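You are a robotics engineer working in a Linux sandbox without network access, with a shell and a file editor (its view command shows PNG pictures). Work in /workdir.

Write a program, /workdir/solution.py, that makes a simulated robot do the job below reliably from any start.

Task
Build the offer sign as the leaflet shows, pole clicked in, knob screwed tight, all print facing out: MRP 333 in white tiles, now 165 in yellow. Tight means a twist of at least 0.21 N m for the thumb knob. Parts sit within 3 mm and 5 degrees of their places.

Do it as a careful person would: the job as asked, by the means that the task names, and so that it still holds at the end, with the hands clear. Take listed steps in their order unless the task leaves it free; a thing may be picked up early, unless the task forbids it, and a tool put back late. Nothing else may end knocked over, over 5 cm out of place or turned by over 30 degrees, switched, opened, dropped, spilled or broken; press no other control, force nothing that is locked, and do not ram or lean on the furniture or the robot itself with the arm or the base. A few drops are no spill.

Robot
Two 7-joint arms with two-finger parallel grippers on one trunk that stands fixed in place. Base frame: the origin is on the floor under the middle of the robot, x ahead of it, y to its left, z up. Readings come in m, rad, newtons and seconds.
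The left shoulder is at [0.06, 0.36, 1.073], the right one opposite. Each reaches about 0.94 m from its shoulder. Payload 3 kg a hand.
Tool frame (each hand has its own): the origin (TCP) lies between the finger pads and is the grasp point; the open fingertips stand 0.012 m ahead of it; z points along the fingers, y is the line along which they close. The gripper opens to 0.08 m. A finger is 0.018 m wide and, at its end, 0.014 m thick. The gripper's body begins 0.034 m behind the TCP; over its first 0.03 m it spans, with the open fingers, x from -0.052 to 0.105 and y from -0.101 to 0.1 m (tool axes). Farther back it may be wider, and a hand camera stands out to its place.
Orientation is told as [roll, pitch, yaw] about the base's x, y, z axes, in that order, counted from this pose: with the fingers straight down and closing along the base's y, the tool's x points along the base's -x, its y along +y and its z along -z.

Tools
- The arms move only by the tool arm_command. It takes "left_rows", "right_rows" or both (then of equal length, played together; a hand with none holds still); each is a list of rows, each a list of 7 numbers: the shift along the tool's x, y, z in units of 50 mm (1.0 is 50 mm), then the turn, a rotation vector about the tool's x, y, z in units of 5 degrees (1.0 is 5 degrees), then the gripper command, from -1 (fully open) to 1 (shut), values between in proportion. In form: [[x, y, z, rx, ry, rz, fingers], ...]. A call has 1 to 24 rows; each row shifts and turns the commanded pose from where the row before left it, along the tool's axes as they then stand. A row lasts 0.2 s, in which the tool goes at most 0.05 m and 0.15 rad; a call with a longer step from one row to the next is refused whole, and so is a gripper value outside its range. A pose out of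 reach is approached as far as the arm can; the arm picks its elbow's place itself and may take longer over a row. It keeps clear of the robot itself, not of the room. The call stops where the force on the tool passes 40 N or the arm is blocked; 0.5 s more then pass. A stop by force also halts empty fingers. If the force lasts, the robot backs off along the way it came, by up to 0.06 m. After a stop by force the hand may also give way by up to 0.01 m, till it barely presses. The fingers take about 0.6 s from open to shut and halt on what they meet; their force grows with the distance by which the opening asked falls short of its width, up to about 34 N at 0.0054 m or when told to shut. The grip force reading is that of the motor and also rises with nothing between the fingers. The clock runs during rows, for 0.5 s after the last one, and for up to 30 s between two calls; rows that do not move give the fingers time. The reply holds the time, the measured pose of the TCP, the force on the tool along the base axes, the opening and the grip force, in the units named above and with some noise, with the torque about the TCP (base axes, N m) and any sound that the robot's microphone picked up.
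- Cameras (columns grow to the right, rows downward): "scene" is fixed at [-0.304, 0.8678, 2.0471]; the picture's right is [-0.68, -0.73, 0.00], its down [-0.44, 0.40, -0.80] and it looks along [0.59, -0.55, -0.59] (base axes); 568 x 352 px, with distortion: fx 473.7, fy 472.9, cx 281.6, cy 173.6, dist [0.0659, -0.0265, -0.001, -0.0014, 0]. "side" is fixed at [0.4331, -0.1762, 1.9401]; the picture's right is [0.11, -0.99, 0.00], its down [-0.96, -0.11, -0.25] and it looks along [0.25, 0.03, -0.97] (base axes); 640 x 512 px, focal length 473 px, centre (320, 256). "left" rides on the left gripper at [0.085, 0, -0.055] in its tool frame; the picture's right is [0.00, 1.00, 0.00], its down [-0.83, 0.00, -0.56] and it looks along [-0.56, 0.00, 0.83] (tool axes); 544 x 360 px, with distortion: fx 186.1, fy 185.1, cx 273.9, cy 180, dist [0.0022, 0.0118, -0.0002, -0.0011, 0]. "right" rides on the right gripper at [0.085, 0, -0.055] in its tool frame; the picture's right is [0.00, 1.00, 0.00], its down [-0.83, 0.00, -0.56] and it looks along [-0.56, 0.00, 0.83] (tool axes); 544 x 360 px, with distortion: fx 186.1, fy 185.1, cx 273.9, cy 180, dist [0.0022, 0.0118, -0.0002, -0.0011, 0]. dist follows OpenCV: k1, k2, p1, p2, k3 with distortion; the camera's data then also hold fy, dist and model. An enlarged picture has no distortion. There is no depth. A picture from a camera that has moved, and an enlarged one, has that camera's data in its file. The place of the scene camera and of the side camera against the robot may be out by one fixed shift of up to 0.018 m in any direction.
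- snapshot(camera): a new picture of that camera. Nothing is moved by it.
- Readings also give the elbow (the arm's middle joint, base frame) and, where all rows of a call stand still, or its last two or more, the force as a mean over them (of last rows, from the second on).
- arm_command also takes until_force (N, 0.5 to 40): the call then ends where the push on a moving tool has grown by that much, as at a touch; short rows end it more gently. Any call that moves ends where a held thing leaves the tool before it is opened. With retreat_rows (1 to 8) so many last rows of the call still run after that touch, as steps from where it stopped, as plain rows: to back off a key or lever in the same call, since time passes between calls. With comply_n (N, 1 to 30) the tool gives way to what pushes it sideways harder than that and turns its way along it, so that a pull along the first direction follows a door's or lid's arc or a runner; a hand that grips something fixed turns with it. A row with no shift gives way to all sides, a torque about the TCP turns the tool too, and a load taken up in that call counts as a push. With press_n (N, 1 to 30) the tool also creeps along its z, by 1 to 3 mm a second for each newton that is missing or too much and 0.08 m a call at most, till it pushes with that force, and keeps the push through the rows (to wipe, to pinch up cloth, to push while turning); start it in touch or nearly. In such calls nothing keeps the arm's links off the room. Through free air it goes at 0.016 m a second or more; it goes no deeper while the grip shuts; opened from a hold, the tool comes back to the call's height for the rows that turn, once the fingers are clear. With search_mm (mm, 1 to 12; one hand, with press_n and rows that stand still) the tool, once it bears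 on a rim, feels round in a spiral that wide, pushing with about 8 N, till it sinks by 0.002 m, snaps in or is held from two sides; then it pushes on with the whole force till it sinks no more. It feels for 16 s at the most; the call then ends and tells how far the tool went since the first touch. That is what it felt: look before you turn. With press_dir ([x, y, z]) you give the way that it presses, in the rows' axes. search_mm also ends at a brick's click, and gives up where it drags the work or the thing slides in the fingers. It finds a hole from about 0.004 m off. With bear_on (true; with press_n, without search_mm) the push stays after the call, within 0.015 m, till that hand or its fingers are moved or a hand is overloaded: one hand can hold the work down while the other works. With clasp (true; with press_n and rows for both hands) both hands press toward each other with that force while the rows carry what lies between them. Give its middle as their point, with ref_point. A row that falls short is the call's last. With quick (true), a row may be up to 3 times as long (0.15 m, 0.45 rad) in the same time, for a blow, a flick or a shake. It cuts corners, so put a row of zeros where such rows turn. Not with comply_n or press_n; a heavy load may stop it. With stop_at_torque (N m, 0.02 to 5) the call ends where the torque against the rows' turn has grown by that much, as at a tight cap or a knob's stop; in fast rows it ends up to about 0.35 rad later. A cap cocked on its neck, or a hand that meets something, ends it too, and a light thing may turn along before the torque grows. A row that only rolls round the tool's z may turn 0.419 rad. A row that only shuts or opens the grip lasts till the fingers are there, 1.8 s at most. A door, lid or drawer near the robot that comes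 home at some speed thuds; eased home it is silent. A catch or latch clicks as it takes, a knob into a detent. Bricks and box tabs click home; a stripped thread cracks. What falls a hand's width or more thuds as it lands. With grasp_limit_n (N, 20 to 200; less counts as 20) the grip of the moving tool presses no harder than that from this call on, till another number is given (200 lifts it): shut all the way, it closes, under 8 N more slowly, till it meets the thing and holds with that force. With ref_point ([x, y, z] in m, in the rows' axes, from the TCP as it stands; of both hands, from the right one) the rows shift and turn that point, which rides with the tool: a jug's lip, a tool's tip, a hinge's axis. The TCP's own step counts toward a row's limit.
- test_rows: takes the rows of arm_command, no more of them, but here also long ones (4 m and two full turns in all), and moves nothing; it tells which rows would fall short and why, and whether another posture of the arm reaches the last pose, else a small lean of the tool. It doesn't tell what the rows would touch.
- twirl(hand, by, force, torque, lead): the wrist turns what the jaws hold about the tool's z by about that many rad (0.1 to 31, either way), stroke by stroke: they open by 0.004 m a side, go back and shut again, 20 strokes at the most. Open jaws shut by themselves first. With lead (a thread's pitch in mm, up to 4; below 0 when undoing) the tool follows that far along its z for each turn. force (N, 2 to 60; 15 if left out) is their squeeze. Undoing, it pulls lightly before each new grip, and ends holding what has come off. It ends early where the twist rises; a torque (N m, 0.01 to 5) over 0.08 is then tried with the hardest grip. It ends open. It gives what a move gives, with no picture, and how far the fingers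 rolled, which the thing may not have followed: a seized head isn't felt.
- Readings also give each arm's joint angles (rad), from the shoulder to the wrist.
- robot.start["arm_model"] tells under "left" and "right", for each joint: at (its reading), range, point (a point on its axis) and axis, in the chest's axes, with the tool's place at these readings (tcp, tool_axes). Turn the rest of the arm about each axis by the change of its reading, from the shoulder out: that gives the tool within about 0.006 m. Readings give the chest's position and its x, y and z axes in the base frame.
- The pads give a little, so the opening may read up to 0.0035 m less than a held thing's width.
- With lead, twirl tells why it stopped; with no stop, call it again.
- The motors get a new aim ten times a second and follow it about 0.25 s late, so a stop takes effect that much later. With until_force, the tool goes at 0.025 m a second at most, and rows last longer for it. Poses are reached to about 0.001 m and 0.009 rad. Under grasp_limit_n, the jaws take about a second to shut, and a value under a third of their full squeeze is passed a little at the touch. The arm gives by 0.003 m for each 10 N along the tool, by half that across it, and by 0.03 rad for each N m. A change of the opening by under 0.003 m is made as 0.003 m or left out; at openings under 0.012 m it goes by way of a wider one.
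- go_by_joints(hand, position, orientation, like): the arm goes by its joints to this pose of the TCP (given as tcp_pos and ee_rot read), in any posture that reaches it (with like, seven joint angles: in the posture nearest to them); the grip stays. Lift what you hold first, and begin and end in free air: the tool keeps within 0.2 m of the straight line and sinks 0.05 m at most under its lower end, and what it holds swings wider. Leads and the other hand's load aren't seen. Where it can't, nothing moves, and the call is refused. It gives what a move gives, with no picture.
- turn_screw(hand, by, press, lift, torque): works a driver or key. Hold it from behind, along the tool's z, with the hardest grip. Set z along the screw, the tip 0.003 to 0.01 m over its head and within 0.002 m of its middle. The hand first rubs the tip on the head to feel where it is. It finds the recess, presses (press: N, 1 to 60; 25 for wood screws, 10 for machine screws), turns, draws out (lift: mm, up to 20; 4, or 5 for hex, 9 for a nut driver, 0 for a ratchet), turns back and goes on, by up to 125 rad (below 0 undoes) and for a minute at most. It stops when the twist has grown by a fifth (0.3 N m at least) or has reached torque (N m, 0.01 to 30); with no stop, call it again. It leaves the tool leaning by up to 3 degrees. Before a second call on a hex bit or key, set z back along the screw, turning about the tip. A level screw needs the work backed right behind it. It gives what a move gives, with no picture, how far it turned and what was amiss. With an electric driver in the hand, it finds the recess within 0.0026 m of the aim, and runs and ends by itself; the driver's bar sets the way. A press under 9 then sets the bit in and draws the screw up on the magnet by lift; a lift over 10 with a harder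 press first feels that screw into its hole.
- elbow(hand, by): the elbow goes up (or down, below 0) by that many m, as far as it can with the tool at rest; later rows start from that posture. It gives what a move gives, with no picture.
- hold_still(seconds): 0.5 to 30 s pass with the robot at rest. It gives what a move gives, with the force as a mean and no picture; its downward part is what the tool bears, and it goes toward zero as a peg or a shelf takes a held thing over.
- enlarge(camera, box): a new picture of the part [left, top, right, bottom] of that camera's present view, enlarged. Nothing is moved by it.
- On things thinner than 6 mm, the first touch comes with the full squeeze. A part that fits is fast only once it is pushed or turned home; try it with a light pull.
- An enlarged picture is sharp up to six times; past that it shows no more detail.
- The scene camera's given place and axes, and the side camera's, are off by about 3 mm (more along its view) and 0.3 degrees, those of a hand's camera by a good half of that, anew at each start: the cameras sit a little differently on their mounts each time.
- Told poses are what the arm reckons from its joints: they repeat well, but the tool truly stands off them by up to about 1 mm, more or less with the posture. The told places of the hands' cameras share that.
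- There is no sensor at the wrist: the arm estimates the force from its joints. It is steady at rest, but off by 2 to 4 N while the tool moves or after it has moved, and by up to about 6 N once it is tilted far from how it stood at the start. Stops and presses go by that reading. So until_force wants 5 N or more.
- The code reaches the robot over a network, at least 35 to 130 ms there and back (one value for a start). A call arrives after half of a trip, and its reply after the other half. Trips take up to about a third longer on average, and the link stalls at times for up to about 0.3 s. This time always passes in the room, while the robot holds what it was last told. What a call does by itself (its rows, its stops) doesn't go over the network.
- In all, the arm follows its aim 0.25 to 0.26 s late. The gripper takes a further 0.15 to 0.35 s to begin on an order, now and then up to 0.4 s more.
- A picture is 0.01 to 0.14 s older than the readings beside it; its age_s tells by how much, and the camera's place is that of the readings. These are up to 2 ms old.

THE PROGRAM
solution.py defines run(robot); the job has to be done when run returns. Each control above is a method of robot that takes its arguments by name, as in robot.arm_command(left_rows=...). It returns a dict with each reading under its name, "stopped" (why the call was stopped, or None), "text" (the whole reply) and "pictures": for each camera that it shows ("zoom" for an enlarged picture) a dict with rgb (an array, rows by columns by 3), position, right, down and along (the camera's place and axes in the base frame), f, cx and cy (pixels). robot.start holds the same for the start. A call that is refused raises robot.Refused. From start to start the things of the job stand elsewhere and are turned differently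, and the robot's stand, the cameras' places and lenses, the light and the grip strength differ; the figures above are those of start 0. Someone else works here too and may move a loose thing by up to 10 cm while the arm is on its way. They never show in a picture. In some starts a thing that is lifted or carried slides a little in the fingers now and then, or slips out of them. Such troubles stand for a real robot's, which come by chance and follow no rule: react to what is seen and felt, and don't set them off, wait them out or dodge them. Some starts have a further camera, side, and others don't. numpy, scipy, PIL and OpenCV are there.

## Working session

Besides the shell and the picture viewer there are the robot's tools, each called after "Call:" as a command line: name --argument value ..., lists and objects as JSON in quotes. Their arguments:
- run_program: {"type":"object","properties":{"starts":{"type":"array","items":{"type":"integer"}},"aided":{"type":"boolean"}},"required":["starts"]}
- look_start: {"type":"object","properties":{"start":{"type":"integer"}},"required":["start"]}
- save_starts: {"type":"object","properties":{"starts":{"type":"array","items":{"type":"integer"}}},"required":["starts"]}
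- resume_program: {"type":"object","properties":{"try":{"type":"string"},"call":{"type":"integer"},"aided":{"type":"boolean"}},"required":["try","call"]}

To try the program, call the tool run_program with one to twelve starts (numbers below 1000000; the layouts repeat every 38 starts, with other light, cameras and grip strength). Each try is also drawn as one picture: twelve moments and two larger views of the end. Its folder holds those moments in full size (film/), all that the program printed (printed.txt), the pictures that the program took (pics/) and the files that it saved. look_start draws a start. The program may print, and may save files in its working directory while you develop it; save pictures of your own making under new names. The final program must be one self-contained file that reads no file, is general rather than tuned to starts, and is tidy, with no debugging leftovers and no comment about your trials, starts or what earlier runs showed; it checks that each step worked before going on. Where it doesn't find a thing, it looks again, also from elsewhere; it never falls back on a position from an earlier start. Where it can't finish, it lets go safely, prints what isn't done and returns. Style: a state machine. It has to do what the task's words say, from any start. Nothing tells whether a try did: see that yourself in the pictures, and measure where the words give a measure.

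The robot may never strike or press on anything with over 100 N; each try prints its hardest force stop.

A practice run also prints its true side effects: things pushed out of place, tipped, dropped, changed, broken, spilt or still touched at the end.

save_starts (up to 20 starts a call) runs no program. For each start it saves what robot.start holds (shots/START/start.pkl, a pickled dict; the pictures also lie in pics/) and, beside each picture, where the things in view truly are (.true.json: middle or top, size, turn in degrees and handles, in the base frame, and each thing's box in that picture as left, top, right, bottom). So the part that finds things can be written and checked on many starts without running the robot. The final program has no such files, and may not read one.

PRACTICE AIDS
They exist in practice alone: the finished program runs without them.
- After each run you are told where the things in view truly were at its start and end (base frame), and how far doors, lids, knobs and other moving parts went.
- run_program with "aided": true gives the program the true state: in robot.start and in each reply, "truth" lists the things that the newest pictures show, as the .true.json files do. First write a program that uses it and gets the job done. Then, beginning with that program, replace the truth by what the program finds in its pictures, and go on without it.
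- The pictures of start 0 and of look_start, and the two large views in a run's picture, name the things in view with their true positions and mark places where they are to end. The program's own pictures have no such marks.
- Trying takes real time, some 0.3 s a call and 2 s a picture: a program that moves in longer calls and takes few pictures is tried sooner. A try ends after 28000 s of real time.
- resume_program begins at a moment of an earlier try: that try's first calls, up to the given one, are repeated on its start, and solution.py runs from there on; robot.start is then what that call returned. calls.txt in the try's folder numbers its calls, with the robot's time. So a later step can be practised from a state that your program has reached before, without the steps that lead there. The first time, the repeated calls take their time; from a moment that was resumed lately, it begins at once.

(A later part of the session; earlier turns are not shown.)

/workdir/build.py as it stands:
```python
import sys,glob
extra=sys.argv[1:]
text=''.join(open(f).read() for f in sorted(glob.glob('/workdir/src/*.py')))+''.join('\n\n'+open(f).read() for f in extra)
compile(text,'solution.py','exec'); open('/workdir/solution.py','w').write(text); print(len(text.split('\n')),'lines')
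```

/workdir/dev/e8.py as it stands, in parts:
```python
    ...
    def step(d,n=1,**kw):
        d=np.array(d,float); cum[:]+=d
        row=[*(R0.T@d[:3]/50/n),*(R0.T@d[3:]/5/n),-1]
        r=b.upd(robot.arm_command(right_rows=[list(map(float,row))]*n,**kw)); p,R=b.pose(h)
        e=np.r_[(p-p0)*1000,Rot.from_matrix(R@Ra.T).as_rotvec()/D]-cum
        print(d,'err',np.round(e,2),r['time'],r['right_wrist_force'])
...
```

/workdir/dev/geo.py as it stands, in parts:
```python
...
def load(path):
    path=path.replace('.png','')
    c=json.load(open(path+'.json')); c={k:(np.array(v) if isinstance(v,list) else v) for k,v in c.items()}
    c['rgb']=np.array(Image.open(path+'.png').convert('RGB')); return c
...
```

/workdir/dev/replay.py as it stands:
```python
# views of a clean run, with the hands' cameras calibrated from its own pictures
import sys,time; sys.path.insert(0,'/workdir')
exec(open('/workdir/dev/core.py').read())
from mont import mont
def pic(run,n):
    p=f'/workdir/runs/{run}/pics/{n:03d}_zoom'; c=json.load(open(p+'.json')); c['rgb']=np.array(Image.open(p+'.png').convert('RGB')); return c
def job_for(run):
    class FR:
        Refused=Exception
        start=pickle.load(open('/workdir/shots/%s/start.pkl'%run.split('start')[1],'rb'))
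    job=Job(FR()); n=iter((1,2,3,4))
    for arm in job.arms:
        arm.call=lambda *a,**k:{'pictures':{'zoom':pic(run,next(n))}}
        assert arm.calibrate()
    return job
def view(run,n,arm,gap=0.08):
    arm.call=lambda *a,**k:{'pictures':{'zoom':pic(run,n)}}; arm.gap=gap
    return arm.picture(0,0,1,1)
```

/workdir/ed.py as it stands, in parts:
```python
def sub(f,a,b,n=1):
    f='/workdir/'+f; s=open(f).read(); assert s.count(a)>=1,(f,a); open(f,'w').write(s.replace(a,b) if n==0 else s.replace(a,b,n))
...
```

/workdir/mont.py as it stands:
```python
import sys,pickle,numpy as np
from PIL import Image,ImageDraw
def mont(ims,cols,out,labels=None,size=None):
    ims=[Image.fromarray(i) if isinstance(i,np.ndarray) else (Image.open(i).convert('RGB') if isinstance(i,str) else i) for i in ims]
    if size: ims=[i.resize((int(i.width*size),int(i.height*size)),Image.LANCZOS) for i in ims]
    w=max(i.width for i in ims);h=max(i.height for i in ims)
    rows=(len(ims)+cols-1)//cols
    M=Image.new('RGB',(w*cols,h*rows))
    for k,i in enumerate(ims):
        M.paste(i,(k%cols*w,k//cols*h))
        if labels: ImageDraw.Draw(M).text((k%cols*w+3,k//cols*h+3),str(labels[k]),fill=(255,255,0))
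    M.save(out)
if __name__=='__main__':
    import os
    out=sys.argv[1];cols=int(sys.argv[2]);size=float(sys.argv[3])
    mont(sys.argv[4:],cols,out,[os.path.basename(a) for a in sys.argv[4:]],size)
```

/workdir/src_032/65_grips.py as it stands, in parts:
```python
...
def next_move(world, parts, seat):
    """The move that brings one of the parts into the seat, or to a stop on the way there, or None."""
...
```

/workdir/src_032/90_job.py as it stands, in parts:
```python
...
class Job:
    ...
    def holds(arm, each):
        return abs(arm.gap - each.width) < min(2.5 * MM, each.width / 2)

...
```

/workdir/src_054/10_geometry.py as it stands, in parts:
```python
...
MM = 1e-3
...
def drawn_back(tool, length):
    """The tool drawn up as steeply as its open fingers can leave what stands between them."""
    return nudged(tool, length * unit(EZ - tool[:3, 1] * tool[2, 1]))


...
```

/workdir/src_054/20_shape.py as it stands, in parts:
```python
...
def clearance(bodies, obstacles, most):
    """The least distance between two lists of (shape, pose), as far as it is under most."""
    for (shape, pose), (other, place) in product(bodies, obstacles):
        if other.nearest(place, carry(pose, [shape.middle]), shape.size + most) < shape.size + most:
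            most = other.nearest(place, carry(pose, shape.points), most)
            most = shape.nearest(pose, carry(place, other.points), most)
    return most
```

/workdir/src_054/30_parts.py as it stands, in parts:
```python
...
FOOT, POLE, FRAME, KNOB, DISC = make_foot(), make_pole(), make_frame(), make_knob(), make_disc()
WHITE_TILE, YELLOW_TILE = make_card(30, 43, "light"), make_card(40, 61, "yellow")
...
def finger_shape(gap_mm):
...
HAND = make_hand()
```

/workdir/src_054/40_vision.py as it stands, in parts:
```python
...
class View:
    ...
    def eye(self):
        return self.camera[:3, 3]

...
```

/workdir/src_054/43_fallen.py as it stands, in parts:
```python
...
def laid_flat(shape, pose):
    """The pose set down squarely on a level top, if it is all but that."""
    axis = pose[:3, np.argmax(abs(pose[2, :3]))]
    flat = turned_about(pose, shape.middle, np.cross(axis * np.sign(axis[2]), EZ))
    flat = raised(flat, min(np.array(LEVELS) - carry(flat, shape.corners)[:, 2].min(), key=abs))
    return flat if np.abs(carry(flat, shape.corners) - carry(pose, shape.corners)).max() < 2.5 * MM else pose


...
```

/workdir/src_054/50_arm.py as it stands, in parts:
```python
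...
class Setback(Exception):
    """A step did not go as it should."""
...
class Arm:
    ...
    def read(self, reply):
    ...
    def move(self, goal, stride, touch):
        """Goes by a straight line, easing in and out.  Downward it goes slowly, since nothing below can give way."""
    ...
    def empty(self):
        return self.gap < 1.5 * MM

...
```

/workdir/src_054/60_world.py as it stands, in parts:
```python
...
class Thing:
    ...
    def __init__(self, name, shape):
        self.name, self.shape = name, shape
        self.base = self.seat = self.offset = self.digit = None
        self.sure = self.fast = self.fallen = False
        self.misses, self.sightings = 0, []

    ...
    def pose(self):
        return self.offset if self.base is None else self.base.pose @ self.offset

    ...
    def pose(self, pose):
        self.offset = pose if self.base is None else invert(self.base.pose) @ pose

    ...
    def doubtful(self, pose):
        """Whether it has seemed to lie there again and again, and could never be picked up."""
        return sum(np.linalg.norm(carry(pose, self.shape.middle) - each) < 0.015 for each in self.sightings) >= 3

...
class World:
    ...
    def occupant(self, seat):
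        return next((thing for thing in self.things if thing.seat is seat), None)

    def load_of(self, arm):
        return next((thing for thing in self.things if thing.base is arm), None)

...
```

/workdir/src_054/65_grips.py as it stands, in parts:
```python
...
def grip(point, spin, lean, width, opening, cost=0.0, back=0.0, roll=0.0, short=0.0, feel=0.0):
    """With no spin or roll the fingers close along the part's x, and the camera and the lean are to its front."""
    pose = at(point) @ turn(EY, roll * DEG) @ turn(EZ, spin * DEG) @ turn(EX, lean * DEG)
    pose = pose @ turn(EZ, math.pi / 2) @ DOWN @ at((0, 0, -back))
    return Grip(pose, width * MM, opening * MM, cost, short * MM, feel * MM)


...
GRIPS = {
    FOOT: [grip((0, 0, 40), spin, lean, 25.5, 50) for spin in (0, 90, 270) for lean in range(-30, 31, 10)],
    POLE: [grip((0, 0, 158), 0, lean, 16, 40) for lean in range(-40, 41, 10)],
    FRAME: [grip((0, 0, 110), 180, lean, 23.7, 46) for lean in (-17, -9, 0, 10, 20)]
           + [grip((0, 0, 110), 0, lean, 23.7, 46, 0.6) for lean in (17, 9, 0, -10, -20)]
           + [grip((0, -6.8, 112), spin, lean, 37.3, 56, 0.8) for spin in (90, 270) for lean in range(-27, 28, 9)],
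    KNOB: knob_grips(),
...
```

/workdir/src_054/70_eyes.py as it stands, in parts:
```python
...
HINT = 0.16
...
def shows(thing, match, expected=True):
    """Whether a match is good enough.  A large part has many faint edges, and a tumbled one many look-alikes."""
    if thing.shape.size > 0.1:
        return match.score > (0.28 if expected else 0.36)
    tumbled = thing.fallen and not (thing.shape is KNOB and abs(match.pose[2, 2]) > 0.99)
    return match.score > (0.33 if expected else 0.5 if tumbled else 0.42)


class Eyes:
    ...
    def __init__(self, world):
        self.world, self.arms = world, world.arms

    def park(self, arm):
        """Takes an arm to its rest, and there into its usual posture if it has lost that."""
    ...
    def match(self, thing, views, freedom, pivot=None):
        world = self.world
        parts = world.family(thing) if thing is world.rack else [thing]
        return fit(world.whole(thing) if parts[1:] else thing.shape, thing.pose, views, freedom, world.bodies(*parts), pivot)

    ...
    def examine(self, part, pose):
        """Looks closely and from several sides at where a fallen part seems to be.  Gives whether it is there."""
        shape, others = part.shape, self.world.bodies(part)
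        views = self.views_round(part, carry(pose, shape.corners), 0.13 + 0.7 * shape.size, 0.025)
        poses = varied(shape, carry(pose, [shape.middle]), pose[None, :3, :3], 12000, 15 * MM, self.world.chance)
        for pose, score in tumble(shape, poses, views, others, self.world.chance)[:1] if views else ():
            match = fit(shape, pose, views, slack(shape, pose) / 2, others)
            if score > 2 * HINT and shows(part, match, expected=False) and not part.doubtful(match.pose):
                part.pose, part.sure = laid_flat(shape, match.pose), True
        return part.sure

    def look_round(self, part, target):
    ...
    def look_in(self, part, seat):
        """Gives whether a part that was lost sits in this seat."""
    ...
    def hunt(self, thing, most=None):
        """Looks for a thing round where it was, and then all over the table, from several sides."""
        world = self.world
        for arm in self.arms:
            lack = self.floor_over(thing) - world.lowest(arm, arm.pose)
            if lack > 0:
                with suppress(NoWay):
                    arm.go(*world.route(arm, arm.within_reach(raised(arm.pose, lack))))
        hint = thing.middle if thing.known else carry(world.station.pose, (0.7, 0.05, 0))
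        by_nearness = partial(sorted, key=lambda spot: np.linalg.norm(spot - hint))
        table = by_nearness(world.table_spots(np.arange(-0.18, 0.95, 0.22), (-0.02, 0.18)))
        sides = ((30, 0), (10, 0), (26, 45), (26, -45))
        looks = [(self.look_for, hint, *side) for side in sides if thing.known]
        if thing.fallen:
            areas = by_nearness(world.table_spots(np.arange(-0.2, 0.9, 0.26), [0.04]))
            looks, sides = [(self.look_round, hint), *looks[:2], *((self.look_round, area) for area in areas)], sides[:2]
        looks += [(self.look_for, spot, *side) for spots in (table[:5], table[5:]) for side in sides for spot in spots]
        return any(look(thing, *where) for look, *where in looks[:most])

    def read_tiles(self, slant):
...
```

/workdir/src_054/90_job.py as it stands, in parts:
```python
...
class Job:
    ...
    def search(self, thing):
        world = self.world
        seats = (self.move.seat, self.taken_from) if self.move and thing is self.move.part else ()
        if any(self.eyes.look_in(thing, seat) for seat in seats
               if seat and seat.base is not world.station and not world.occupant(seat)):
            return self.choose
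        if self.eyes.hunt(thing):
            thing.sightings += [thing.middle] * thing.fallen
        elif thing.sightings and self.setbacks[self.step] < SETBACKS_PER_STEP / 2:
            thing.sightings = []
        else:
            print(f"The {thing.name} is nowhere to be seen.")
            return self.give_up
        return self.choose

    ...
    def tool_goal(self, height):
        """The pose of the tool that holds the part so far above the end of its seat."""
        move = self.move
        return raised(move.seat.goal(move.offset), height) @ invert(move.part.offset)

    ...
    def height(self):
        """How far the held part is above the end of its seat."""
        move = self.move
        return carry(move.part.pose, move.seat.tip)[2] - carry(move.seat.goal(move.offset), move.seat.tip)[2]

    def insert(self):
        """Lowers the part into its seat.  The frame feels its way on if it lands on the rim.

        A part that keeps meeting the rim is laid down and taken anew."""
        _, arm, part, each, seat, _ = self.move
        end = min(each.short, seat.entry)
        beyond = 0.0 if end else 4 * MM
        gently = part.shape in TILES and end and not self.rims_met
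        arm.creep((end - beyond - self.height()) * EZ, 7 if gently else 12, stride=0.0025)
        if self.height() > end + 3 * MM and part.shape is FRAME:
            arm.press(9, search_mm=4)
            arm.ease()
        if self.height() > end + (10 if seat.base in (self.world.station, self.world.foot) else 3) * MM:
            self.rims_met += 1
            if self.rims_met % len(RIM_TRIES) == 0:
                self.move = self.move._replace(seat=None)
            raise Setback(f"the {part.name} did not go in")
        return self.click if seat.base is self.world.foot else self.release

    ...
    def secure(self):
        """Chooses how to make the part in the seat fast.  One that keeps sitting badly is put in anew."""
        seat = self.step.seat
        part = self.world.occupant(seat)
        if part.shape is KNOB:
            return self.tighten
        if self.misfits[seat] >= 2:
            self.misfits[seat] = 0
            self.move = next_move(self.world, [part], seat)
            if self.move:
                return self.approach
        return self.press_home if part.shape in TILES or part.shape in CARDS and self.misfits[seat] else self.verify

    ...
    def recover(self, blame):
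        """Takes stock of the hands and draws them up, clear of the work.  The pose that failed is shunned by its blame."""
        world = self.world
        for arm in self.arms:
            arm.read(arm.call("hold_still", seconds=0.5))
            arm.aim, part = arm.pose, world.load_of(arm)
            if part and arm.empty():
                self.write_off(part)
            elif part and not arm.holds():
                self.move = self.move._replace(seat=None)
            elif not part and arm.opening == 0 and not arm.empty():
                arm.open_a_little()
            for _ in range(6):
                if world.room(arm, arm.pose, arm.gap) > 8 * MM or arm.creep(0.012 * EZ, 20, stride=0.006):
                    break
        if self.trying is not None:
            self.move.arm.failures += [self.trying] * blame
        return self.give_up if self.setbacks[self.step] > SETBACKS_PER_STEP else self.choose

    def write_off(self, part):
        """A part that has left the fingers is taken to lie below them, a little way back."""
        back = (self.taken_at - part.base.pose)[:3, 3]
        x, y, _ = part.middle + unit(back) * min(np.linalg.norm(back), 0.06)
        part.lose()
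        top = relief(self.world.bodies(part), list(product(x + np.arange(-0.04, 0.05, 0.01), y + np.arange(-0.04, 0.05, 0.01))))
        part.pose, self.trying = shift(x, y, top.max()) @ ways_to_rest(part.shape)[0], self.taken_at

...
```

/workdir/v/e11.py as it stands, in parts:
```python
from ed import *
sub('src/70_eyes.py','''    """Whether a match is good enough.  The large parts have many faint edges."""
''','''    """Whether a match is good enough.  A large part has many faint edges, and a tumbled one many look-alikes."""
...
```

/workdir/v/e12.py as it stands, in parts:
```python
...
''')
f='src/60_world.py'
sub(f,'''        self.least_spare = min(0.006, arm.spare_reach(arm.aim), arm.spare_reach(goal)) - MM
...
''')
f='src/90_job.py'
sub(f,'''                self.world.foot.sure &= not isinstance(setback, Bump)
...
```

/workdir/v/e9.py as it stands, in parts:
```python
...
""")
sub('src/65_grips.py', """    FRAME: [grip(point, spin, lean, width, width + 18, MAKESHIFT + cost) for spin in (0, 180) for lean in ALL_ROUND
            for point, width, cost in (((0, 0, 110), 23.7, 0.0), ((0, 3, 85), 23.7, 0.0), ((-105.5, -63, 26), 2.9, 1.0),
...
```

View /workdir/runs/054_start284/film/04_200s.png

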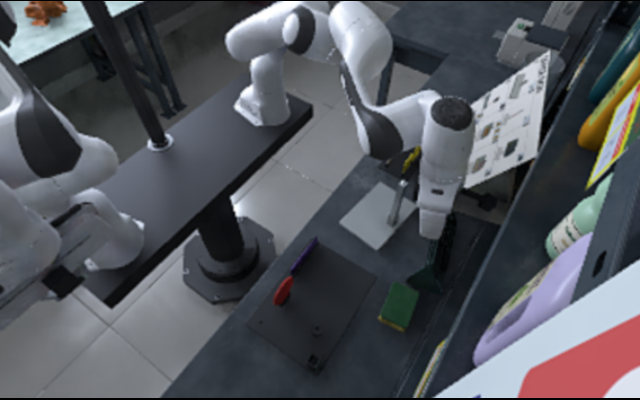

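```bash
cd /workdir && cat > v/fg.py <<'E'
exec(open('/workdir/dev/core.py').read())
def cl(g): return [round(min(clearance([(finger_shape(o),drawn_back(g.pose,l))],[(FRAME,np.eye(4))],.02) for l in (0,.004,.008,.012))/MM,1) for o in (round(g.opening/MM),round(g.width/MM)+9)], round(clearance([(HAND,g.pose)],[(FRAME,np.eye(4))],.02)/MM,1)
for g in GRIPS[FRAME]: print(g.pose[:3,3]/MM,'z',g.pose[:3,2],'x',g.pose[:3,0],g.cost,cl(g))
print()
for lean in (0,10,20):
    for y,z in ((0,110),(1.5,110),(2.5,110),(3.5,110),(4.5,110),(2,111),(3,111),(4,112)):
        print(lean,y,z,cl(grip((0,y,z),180,lean,23.7,46)))
E
python3 v/fg.py; grep -h "approach.* frame" runs/04[479]_*/log.txt | awk '{print $4,$6,$7,$9}' | sort | uniq -c | sort -rn | head -40
```

```text
[  0.   0. 110.] z [ 0.    0.29 -0.96] x [0.   0.96 0.29] 0.0 ([1.4, 1.4], 11.3)
[  0.   0. 110.] z [ 0.    0.16 -0.99] x [0.   0.99 0.16] 0.0 ([2.7, 2.7], 15.2)
[  0.   0. 110.] z [ 0.  0. -1.] x [0. 1. 0.] 0.0 ([2.1, 2.1], 19.0)
[  0.   0. 110.] z [-0.   -0.17 -0.98] x [ 0.    0.98 -0.17] 0.0 ([0.6, 0.6], 16.8)
[  0.   0. 110.] z [-0.   -0.34 -0.94] x [ 0.    0.94 -0.34] 0.0 ([-0.5, -0.5], 17.6)
[  0.   0. 110.] z [ 0.    0.29 -0.96] x [-0.   -0.96 -0.29] 0.6 ([1.4, 1.4], 11.3)
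[  0.   0. 110.] z [ 0.    0.16 -0.99] x [-0.   -0.99 -0.16] 0.6 ([2.7, 2.7], 15.2)
[  0.   0. 110.] z [ 0.  0. -1.] x [-0. -1.  0.] 0.6 ([2.1, 2.1], 19.0)
[  0.   0. 110.] z [ 0.   -0.17 -0.98] x [-0.   -0.98  0.17] 0.6 ([0.6, 0.6], 16.8)
[  0.   0. 110.] z [ 0.   -0.34 -0.94] x [-0.   -0.94  0.34] 0.6 ([-0.5, -0.5], 17.6)
[  0.   -6.8 112. ] z [ 0.45 -0.   -0.89] x [ 0.89 -0.    0.45] 0.8 ([9.0, 4.0], 0.3)
[  0.   -6.8 112. ] z [ 0.31 -0.   -0.95] x [ 0.95 -0.    0.31] 0.8 ([9.0, 4.0], 8.6)
[  0.   -6.8 112. ] z [ 0.16 -0.   -0.99] x [ 0.99 -0.    0.16] 0.8 ([9.0, 4.0], 15.2)
[  0.   -6.8 112. ] z [ 0.  0. -1.] x [ 1. -0.  0.] 0.8 ([9.0, 4.0], 20.0)
[  0.   -6.8 112. ] z [-0.16  0.   -0.99] x [ 0.99 -0.   -0.16] 0.8 ([9.0, 4.0], 17.2)
[  0.   -6.8 112. ] z [-0.31  0.   -0.95] x [ 0.95 -0.   -0.31] 0.8 ([9.0, 4.0], 5.3)
[  0.   -6.8 112. ] z [-0.45  0.   -0.89] x [ 0.89 -0.   -0.45] 0.8 ([9.0, 4.0], -4.8)
[  0.   -6.8 112. ] z [-0.45  0.   -0.89] x [-0.89  0.    0.45] 0.8 ([9.0, 4.0], 0.3)
[  0.   -6.8 112. ] z [-0.31  0.   -0.95] x [-0.95  0.    0.31] 0.8 ([9.0, 4.0], 8.7)
[  0.   -6.8 112. ] z [-0.16  0.   -0.99] x [-0.99  0.    0.16] 0.8 ([9.0, 4.0], 17.2)
[  0.   -6.8 112. ] z [ 0.  0. -1.] x [-1.  0.  0.] 0.8 ([9.0, 4.0], 20.0)
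[  0.   -6.8 112. ] z [ 0.16 -0.   -0.99] x [-0.99  0.   -0.16] 0.8 ([9.0, 4.0], 14.3)
[  0.   -6.8 112. ] z [ 0.31 -0.   -0.95] x [-0.95  0.   -0.31] 0.8 ([9.0, 4.0], 1.0)
[  0.   -6.8 112. ] z [ 0.45 -0.   -0.89] x [-0.89  0.   -0.45] 0.8 ([9.0, 4.0], -8.9)

0 0 110 ([2.1, 2.1], 19.0)
0 1.5 110 ([3.6, 3.6], 19.0)
0 2.5 110 ([4.6, 4.6], 19.0)
0 3.5 110 ([5.6, 4.6], 19.0)
0 4.5 110 ([6.6, 4.6], 19.0)
0 2 111 ([4.1, 4.1], 20.0)
0 3 111 ([5.1, 4.6], 20.0)
0 4 112 ([6.1, 4.6], 20.0)
10 0 110 ([0.6, 0.6], 16.8)
10 1.5 110 ([2.0, 2.0], 16.8)
10 2.5 110 ([2.9, 2.9], 17.5)
10 3.5 110 ([3.9, 3.9], 18.5)
10 4.5 110 ([4.9, 4.6], 19.5)
10 2 111 ([2.6, 2.6], 17.8)
10 3 111 ([3.6, 3.6], 18.0)
10 4 112 ([4.6, 4.6], 19.0)
20 0 110 ([-0.5, -0.5], 17.6)
20 1.5 110 ([1.0, 1.0], 18.1)
20 2.5 110 ([2.0, 2.0], 18.4)
20 3.5 110 ([3.0, 3.0], 18.8)
20 4.5 110 ([4.0, 4.0], 19.1)
20 2 111 ([1.4, 1.4], 19.2)
20 3 111 ([2.4, 2.4], 19.5)
20 4 112 ([3.4, 3.4], 20.0)
     95 left tile 3 28
     34 left tile 1 28
     33 left tile 5 28
     29 left tile 6 28
     24 right plate lean cost
     12 left plate lean cost
     11 right lean 10 1.11
      8 right tile 3 28
      7 right lean 20 1.22
      6 right lean 9 1.18
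      6 right lean 0 1.02
      4 right lean 18 1.21
      4 right lean 0 1.08
      3 right lean 9 1.19
      3 right lean 17 1.26
      3 right lean 10 1.12
      3 right lean 0 1.06
      3 right lean 0 1.03
      2 right tile 3 46
      2 right lean 9 1.24
      2 right lean 9 1.20
      2 right lean 9 1.11
      2 right lean 46 4.00
      2 right lean 40 1.68
      2 right lean 27 1.39
      2 right lean 20 1.21
      2 right lean 17 1.38
      2 right lean 0 1.09
      2 left tile 6 42
      2 left tile 3 49
      1 right tile 6 49
      1 right tile 6 42
      1 right tile 3 35
      1 right tile 1 28
      1 right lean 9 1.26
      1 right lean 9 1.25
      1 right lean 9 1.21
      1 right lean 50 2.45
      1 right lean 5 2.49
      1 right lean 40 1.80
```

```bash
cd /workdir && grep -H "approach [a-z]* frame  lean 10" runs/0[34]*/log.txt | cut -c1-110
cat > v/e14.py <<'E'
from ed import *
sub('src/65_grips.py','''    FRAME: [grip((0, 0, 110), 180, lean, 23.7, 46) for lean in (-17, -9, 0, 10, 20)]
           + [grip((0, 0, 110), 0, lean, 23.7, 46, 0.6) for lean in (17, 9, 0, -10, -20)]
''','''    FRAME: [grip((0, back, 110), spin, way * lean, 23.7, 46, cost) for spin, way, cost in ((180, 1, 0.0), (0, -1, 0.6))
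            for lean, back in ((-17, 0), (-9, 0), (0, 0), (10, 2))]
''')
# look-alikes
sub('src/70_eyes.py','''    """Whether a match is good enough.  A large part has many faint edges, and a tumbled one many look-alikes."""
    if thing.shape.size > 0.1:
        return match.score > (0.28 if expected else 0.36)
    tumbled = thing.fallen and not (thing.shape is KNOB and abs(match.pose[2, 2]) > 0.99)
    return match.score > (0.33 if expected else 0.5 if tumbled else 0.42)
''','''    """Whether a match is good enough.  A large part has many faint edges; a colourless, tumbled one has look-alikes."""
    if thing.shape.size > 0.1:
        return match.score > (0.28 if expected else 0.36)
    plain = thing.shape in (POLE, WHITE_TILE) or thing.shape is KNOB and abs(match.pose[2, 2]) < 0.99
    return match.score > (0.33 if expected else 0.5 if thing.fallen and plain else 0.42)
''')
sub('src/70_eyes.py','''        self.world, self.arms = world, world.arms

''','''        self.world, self.arms, self.near_misses = world, world.arms, []

''')
sub('src/70_eyes.py','''            if score > 2 * HINT and shows(part, match, expected=False) and not part.doubtful(match.pose):
                part.pose, part.sure = laid_flat(shape, match.pose), True
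        return part.sure
''','''            if score > 2 * HINT and not part.doubtful(match.pose):
                if shows(part, match, expected=False):
                    part.pose, part.sure = laid_flat(shape, match.pose), True
                elif match.score > 2.5 * HINT:
                    self.near_misses.append(match)
        return part.sure
''')
sub('src/70_eyes.py','''        """Looks for a thing round where it was, and then all over the table, from several sides."""
        world = self.world
''','''        """Looks for a thing round where it was, and then all over the table, from several sides.

        If it shows clearly nowhere, it is taken to be where it most nearly showed."""
        world, self.near_misses = self.world, []
''')
sub('src/70_eyes.py','''        return any(look(thing, *where) for look, *where in looks[:most])
''','''        if not any(look(thing, *where) for look, *where in looks[:most]) and self.near_misses:
            thing.pose, thing.sure = laid_flat(thing.shape, max(self.near_misses, key=lambda match: match.score).pose), True
        return thing.sure
''')
# a part that slides down into its seat
sub('src/90_job.py','''        if self.height() > end + 3 * MM and part.shape is FRAME:
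''','''        if self.height() > end + 3 * MM and part.shape is FRAME and arm.holds():
''')
sub('src/90_job.py','''            arm.aim, part = arm.pose, world.load_of(arm)
            if part and arm.empty():
''','''            arm.aim, part = arm.pose, world.load_of(arm)
            if part in (world.pole, world.frame) and not arm.holds() and self.over_seat():
                return self.release
            if part and arm.empty():
''')
sub('src/90_job.py','''    def write_off(self, part):
''','''    def over_seat(self):
        """Whether the hand is where a part that slides out of it goes into its seat.  It may then have only the stud."""
        seat = self.move.seat
        if not seat or seat.base is self.world.station:
            return False
        aside = np.linalg.norm((self.move.arm.pose - self.tool_goal(0.0))[:2, 3])
        return aside < 5 * MM and self.height() < seat.entry + 0.02

    def write_off(self, part):
''')
sub('src/90_job.py','''        """Chooses how to make the part in the seat fast.  One that keeps sitting badly is put in anew."""
''','''        """Chooses how to make the part in the seat fast.  One that keeps sitting badly, or has not clicked, is put in anew."""
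''')
sub('src/90_job.py','''        if self.misfits[seat] >= 2:
            self.misfits[seat] = 0
            self.move = next_move(self.world, [part], seat)
            if self.move:
                return self.approach
''','''        unclicked = part.shape is POLE and not any(arm.heard_snap for arm in self.arms)
        if unclicked or part.shape is not POLE and self.misfits[seat] >= 2:
            self.misfits[seat] = 0
            self.move = next_move(self.world, [part], seat)
            if self.move:
                return self.approach
        if unclicked:
            raise Setback("no hand can take the pole again")
''')
sub('src/90_job.py','''        seats = (self.move.seat, self.taken_from) if self.move and thing is self.move.part else ()
        if any(self.eyes.look_in(thing, seat) for seat in seats
               if seat and seat.base is not world.station and not world.occupant(seat)):
''','''        seats = (self.move.seat or self.step.seat, self.taken_from) if self.move and thing is self.move.part else ()
        if any(self.eyes.look_in(thing, seat) for seat in seats
               if seat and seat.shape is thing.shape and seat.base is not world.station and not world.occupant(seat)):
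''')
E
PYTHONPATH=. python3 v/e14.py; diff -r src src_054 | wc -l; cat dev/plan38.py
```

```text
runs/034_start94/log.txt:#94 161s/388s approach left frame  lean 10 cost 1.74 -> pole
runs/034_start94/log.txt:#126 214s/449s approach left frame  lean 10 cost 2.32 -> pole
runs/036_start132/log.txt:#73 129s/335s approach left frame  lean 10 cost 1.70 -> pole
runs/038_start170/log.txt:#73 141s/447s approach left frame  lean 10 cost 1.70 -> pole
runs/038_start170/log.txt:#102 196s/500s approach left frame  lean 10 cost 2.29 -> pole
runs/047_start246/log.txt:#139 334s/629s approach left frame  lean 10 cost 1.72 -> pole
runs/047_start246/log.txt:#167 375s/665s approach left frame  lean 10 cost 2.30 -> pole
runs/047_start246/log.txt:#193 416s/700s approach left frame  lean 10 cost 2.31 -> pole
runs/047_start246/log.txt:#217 446s/728s approach left frame  lean 10 cost 2.90 -> pole
runs/047_start246/log.txt:#243 487s/763s approach left frame  lean 10 cost 2.91 -> pole
82
exec(open('/workdir/dev/core.py').read()); use('survey11')
def job_of(s):
    P=true_poses(s); j=Job(FakeRobot(s)); w=j.world; w.station.pose=w.rack.pose=P['rack']; w.holder.pose=P['holder']@shift(0,0,.0005)
    w.foot.pose=P['sign foot']; w.frame.pose=P['sign frame']; k=P['thumb knob'][:3,3]
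    w.knob.pose=shift(k[0],k[1],k[2])@shift(0,0,0)@ways_to_rest(KNOB)[1 if s in (14,31) else 0]
    for t,d in zip(w.tiles,'3832357186'): t.digit=d
    return j
def desc(p,start):
    z=(start@p.grip.pose)[:3,2]; return '%s%2.0f/%.1f%s'%(p.arm.side[0].upper(),math.degrees(math.acos(min(1,-z[2]))),p.cost,'M' if p.grip.cost>2 else 'e' if p.grip.short>.008 else ' ')
if __name__=='__main__':
  for s in map(int,sys.argv[1:]):
    t0=time.time(); j=job_of(s); w=j.world; arms=j.arms
    j.knob_sought=True; j.plan_pull(); d=j.pull; P=1; w.foot.pose=nudged(w.foot.pose,d); t1=time.time()
    out=['%2d d%3.0f,%3.0f%s tw%s'%(s,-d[0]/MM,d[1]/MM,'' if P else '!',twirl_stand(arms,w.foot.pose@at((0,0,12+54.5+118.9)))[0].side[0])]
    for st in j.steps:
        while not w.occupant(st.seat):
            m=next_move(w,j.candidates(st),st.seat) or clearing_move(w,j.candidates(st),partial(next_move,w,j.candidates(st),st.seat))
            if not m: out.append('--NONE--'); j.candidates(st)[0].attach(st.seat.base,st.seat.offsets[0],st.seat); break
            out.append(desc(m,m.part.pose)+('' if m.seat is st.seat else '>'))
            w.set_in(m.part,m.seat,m.offset)
    print(' '.join(out),'%.0f+%.0fs'%(t1-t0,time.time()-t1),flush=True)
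```

```bash
cd /workdir && cat > v/e15.py <<'E'
from ed import *
sub('src/60_world.py','self.sure = self.fast = self.fallen = False','self.sure = self.fast = self.fallen = self.guessed = False')
sub('src/70_eyes.py','''        If it shows clearly nowhere, it is taken to be where it most nearly showed."""''','''        If it shows clearly nowhere, it is for once taken to be where it most nearly showed."""''')
sub('src/70_eyes.py','''        if not any(look(thing, *where) for look, *where in looks[:most]) and self.near_misses:
            thing.pose, thing.sure = laid_flat(thing.shape, max(self.near_misses, key=lambda match: match.score).pose), True
''','''        if not any(look(thing, *where) for look, *where in looks[:most]) and self.near_misses and not thing.guessed:
            thing.pose = laid_flat(thing.shape, max(self.near_misses, key=lambda match: match.score).pose)
            thing.sure = thing.guessed = True
''')
E
PYTHONPATH=. python3 v/e15.py; python3 dev/plan38.py 0 5 10 11 18 20 34
cat > dev/noclick.py <<'E'
# practice only: at one start the first click is left out
_click=Job.click; _N={'n':0}
def click(self):
    if abs(self.arms[0].robot.start['left_tcp_pos'][0]-MARK)<1e-4 and not _N['n']:
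        _N['n']=1; log('   CLICK LEFT OUT'); return self.release
    return _click(self)
Job.click=click
_choose=Job.choose
def choose(self):
    return None if _N['n'] and sum(map(self.done,self.steps))>=2 else _choose(self)
Job.choose=choose
E
python3 - <<'E'
import pickle
for s in (12,18,21,284,287): print(s,pickle.load(open(f'/workdir/shots/{s}/start.pkl','rb'))['left_tcp_pos'])
E
```

```text
 0 d 48,  0 twr R20/1.2  R17/1.3  R10/1.1  L28/1.1e L 0/2.6 > L28/1.1e L28/1.1e L28/1.1e R28/1.1e R35/1.1e R18/1.3  R 0/1.1  1+1s
 5 d 56,  0 twr R10/1.1  R 9/1.2  R40/2.4  L28/1.1e L 0/2.6 > L28/1.1e L28/1.1e L28/1.1e L28/1.1e L28/1.1e R18/1.2  R 0/1.0  7+2s
10 d -0,  0 twl R20/1.2  R17/1.3  L 0/1.0  L28/1.1e L42/1.2e L28/1.0e L28/1.0e L28/1.1e L28/1.1e L 0/1.0  R 9/1.1  0+0s
11 d -0,  0 twr R10/1.1  R 0/1.8  R10/1.1  L28/1.1e L35/1.1e L28/1.1e L28/1.1e R28/1.1e R28/1.1e R 9/1.2  R 0/1.0  0+0s
18 d -0,  0 twl R20/1.3  L10/1.7  R20/1.2  L28/1.1e L28/1.1e L28/1.0e L28/1.0e L28/1.1e L28/1.1e L 0/1.0  R 9/1.1  0+0s
20 d 64,  0 twr R20/1.2  R 9/1.2  R44/4.0M> R50/2.2  L28/1.1e L 0/2.6 > L28/1.1e L28/1.1e L28/1.1e L28/1.1e L35/1.1e R18/1.2  R46/4.0M 12+2s
34 d -0,  0 twl R 0/1.0  R 0/1.1  L 0/1.0  L28/1.1e L28/1.1e L28/1.1e L28/1.1e L28/1.1e L28/1.1e L 0/1.0  R 0/1.0  0+0s
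12 [0.5189, 0.3535, 1.2014]
18 [0.4954, 0.3039, 1.1175]
21 [0.5853, 0.2814, 1.1866]
284 [0.446, 0.3441, 1.1704]
287 [0.6095, 0.186, 1.2132]
```

```bash
cd /workdir && sed -i "s/if abs(self.arms\[0\].robot.start\['left_tcp_pos'\]\[0\]-MARK)<1e-4 and/if self.arms[0].robot.start['left_tcp_pos'][0] not in (0.446,0.6095) and/" dev/noclick.py && python3 build.py dev/trace.py dev/noclick.py
```

```text
3100 lines
```

Call:
run_program --starts '[284,287,278]' --aided true

```text
start 284: the program ran to its end; ended at 2015 s after 866 calls; force stops 0; side effects: none; picture: runs/057_start284/film.png
truly, at the start (base frame, m): sign foot middle [0.669, 0.091, 0.9], turned -97.0 degrees; sign frame middle [0.837, 0.072, 0.936], turned 103.0 degrees; name plate middle [0.585, -0.139, 0.906], turned -89.0 degrees; offer disc middle [0.607, -0.249, 0.929], turned -89.0 degrees; white number three tile middle [0.602, 0.499, 0.905], turned -90.0 degrees; white number three tile middle [0.602, 0.385, 0.905], turned -90.0 degrees; white number three tile middle [0.602, 0.271, 0.905], turned -90.0 degrees; yellow number one tile middle [0.658, 0.385, 0.914], turned -90.0 degrees; yellow number six tile middle [0.658, 0.271, 0.914], turned -90.0 degrees; yellow number five tile middle [0.658, 0.499, 0.914], turned -90.0 degrees; sign pole middle [0.744, -0.323, 0.974], turned -89.0 degrees; thumb knob middle [0.712, -0.265, 0.896], turned -2.0 degrees; sign parts holder middle [0.661, -0.207, 0.895], turned -89.0 degrees; white number two tile middle [0.602, 0.328, 0.905], turned -90.0 degrees; white number eight tile middle [0.602, 0.442, 0.905], turned -90.0 degrees; yellow number eight tile middle [0.658, 0.328, 0.914], turned -90.0 degrees
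truly, at the end (base frame, m): sign foot middle [0.671, 0.1, 0.9], turned -99.0 degrees; sign frame middle [0.682, 0.098, 1.003], turned -99.0 degrees; name plate middle [0.699, 0.139, 1.071], turned -99.0 degrees; offer disc middle [0.682, 0.031, 1.094], turned -99.0 degrees; white number three tile middle [0.667, 0.095, 1.028], turned -99.0 degrees; white number three tile middle [0.661, 0.058, 1.028], turned -99.0 degrees; white number three tile middle [0.655, 0.021, 1.028], turned -99.0 degrees; yellow number one tile middle [0.648, 0.123, 0.977], turned -99.0 degrees; yellow number six tile middle [0.64, 0.075, 0.977], turned -99.0 degrees; yellow number five tile middle [0.633, 0.028, 0.977], turned -99.0 degrees; sign pole middle [0.712, 0.093, 0.979], turned -9.0 degrees; thumb knob middle [0.712, 0.093, 1.073], turned 6.0 degrees; white number eight tile middle [0.602, 0.442, 0.905], turned -90.0 degrees; yellow number seven tile middle [0.658, 0.442, 0.914], turned -90.0 degrees; white number two tile middle [0.602, 0.328, 0.905], turned -90.0 degrees; number tile holder middle [0.63, 0.385, 0.887], turned -90.0 degrees
truly, parts that move: spray bottle trigger turns from 0 (shut) to 20 (open) degrees: -0 at the start, -0 to -0 on the way, -0 at the end
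Setback: the yellow tile did not go in.
Setback: the right arm was stopped: stopped in row 9 (right hand): the held thing left the tool; the commanded pose is now the measured one.
Setback: the right arm was stopped: stopped in row 10 (right hand): the held thing left the tool; the commanded pose is now the measured one.
Setback: the right arm was stopped: stopped in row 7 (right hand): the held thing left the tool; the commanded pose is now the measured one.
Setback: the fingers met something over the disc.
Setback: the fingers met something over the disc.
Setback: the fingers did not close on the disc.
Setback: the disc did not go in.
Setback: the disc did not go in.
Setback: the right arm was stopped: stopped in row 8 (right hand): the held thing left the tool; the commanded pose is now the measured one.
Setback: the right arm was stopped: stopped in row 7 (right hand): the held thing left the tool; the commanded pose is now the measured one.
Setback: the frame is not where it was.
The sign is built.

start 287: the program ran to its end; ended at 836 s after 464 calls; force stops 0; side effects: none; picture: runs/057_start287/film.png
truly, at the start (base frame, m): sign foot middle [0.67, -0.077, 0.9], turned -89.0 degrees; sign frame middle [0.664, -0.303, 0.944], turned -90.0 degrees; name plate middle [0.545, -0.255, 0.906], turned -90.0 degrees; offer disc middle [0.565, -0.365, 0.929], turned -90.0 degrees; white number three tile middle [0.552, 0.349, 0.905], turned -90.0 degrees; white number three tile middle [0.552, 0.235, 0.905], turned -90.0 degrees; white number three tile middle [0.552, 0.121, 0.905], turned -90.0 degrees; yellow number one tile middle [0.608, 0.235, 0.914], turned -90.0 degrees; yellow number six tile middle [0.608, 0.121, 0.914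], turned -90.0 degrees; yellow number five tile middle [0.608, 0.349, 0.914], turned -90.0 degrees; sign pole middle [0.7, -0.443, 0.974], turned -90.0 degrees; thumb knob middle [0.806, -0.387, 0.888], turned -6.0 degrees; yellow number eight tile middle [0.608, 0.178, 0.914], turned -90.0 degrees; price card middle [0.866, 0.339, 1.214], turned -90.0 degrees; white number two tile middle [0.552, 0.178, 0.905], turned -90.0 degrees; yellow number seven tile middle [0.608, 0.292, 0.914], turned -90.0 degrees
truly, at the end (base frame, m): sign foot middle [0.671, -0.077, 0.9], turned -89.0 degrees; sign frame middle [0.682, -0.077, 1.003], turned -89.0 degrees; name plate middle [0.545, -0.255, 0.906], turned -90.0 degrees; offer disc middle [0.565, -0.365, 0.929], turned -90.0 degrees; white number three tile middle [0.592, -0.026, 0.885], turned -88.0 degrees; white number three tile middle [0.552, 0.235, 0.905], turned -90.0 degrees; white number three tile middle [0.552, 0.121, 0.905], turned -90.0 degrees; yellow number one tile middle [0.644, -0.058, 0.977], turned -89.0 degrees; yellow number six tile middle [0.645, -0.106, 0.977], turned -89.0 degrees; yellow number five tile middle [0.645, -0.154, 0.976], turned -89.0 degrees; sign pole middle [0.713, -0.076, 0.979], turned 1.0 degrees; thumb knob middle [0.713, -0.076, 1.073], turned 1.0 degrees; white number two tile middle [0.552, 0.178, 0.905], turned -90.0 degrees; yellow number eight tile middle [0.608, 0.178, 0.914], turned -90.0 degrees; number tile holder middle [0.58, 0.235, 0.887], turned -90.0 degrees; white number eight tile middle [0.552, 0.292, 0.905], turned -90.0 degrees
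truly, parts that move: spray bottle trigger turns from 0 (shut) to 20 (open) degrees: -0 at the start, -0 to -0 on the way, -0 at the end
Setback: the left arm was stopped: stopped in row 7 (left hand): the held thing left the tool; the commanded pose is now the measured one.
Setback: the white tile did not come free.
Setback: the left arm fell short.
Setback: the left arm fell short.
Setback: the left arm fell short.
Setback: the left arm fell short.
Setback: the left arm fell short.
Setback: the left arm fell short.
Setback: the left arm fell short.
Setback: the left arm fell short.
Setback: the left arm fell short.
Setback: the left arm fell short.
Setback: the left arm fell short.
Setback: the left arm fell short.
Setback: the left arm fell short.
Setback: the left arm fell short.
Setback: the left arm fell short.
Setback: the left arm fell short.
Not done: white 3 in the MRP row; white 3 in the MRP row; white 3 in the MRP row; name plate in the frame; disc in the frame.

start 278: the program ran to its end; ended at 301 s after 180 calls; force stops 0; side effects: none; picture: runs/057_start278/film.png
truly, at the start (base frame, m): sign foot middle [0.786, 0.039, 0.9], turned -91.0 degrees; sign frame middle [0.818, -0.197, 0.944], turned -93.0 degrees; name plate middle [0.702, -0.143, 0.906], turned -93.0 degrees; offer disc middle [0.716, -0.254, 0.929], turned -93.0 degrees; white number three tile middle [0.702, 0.449, 0.905], turned -90.0 degrees; white number three tile middle [0.702, 0.335, 0.905], turned -90.0 degrees; white number three tile middle [0.702, 0.221, 0.905], turned -90.0 degrees; yellow number one tile middle [0.758, 0.335, 0.914], turned -90.0 degrees; yellow number six tile middle [0.758, 0.221, 0.914], turned -90.0 degrees;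 yellow number five tile middle [0.758, 0.449, 0.914], turned -90.0 degrees; sign pole middle [0.847, -0.339, 0.974], turned -93.0 degrees; thumb knob middle [0.873, -0.422, 0.888], turned 12.0 degrees; white number eight tile middle [0.702, 0.392, 0.905], turned -90.0 degrees; white number two tile middle [0.702, 0.278, 0.905], turned -90.0 degrees; number tile holder middle [0.73, 0.335, 0.887], turned -90.0 degrees; yellow number seven tile middle [0.758, 0.392, 0.914], turned -90.0 degrees
truly, at the end (base frame, m): sign foot middle [0.702, 0.042, 0.9], turned -91.0 degrees; sign frame middle [0.713, 0.042, 1.002], turned -91.0 degrees; name plate middle [0.702, -0.143, 0.906], turned -93.0 degrees; offer disc middle [0.716, -0.254, 0.929], turned -93.0 degrees; white number three tile middle [0.702, 0.449, 0.905], turned -90.0 degrees; white number three tile middle [0.702, 0.335, 0.905], turned -90.0 degrees; white number three tile middle [0.702, 0.221, 0.905], turned -90.0 degrees; yellow number one tile middle [0.758, 0.335, 0.914], turned -90.0 degrees; yellow number six tile middle [0.758, 0.221, 0.914], turned -90.0 degrees; yellow number five tile middle [0.758, 0.449, 0.914], turned -90.0 degrees; sign pole middle [0.743, 0.041, 0.979], turned -91.0 degrees; thumb knob middle [0.873, -0.422, 0.888], turned 12.0 degrees; yellow number eight tile middle [0.758, 0.278, 0.914], turned -90.0 degrees; white number two tile middle [0.702, 0.278, 0.905], turned -90.0 degrees; sign parts holder middle [0.773, -0.217, 0.895], turned -93.0 degrees; sponge middle [0.935, -0.16, 0.892]
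Not done: knob screwed tight; yellow 1 in the now row; yellow 6 in the now row; yellow 5 in the now row; white 3 in the MRP row; white 3 in the MRP row; white 3 in the MRP row; name plate in the frame; disc in the frame.
```

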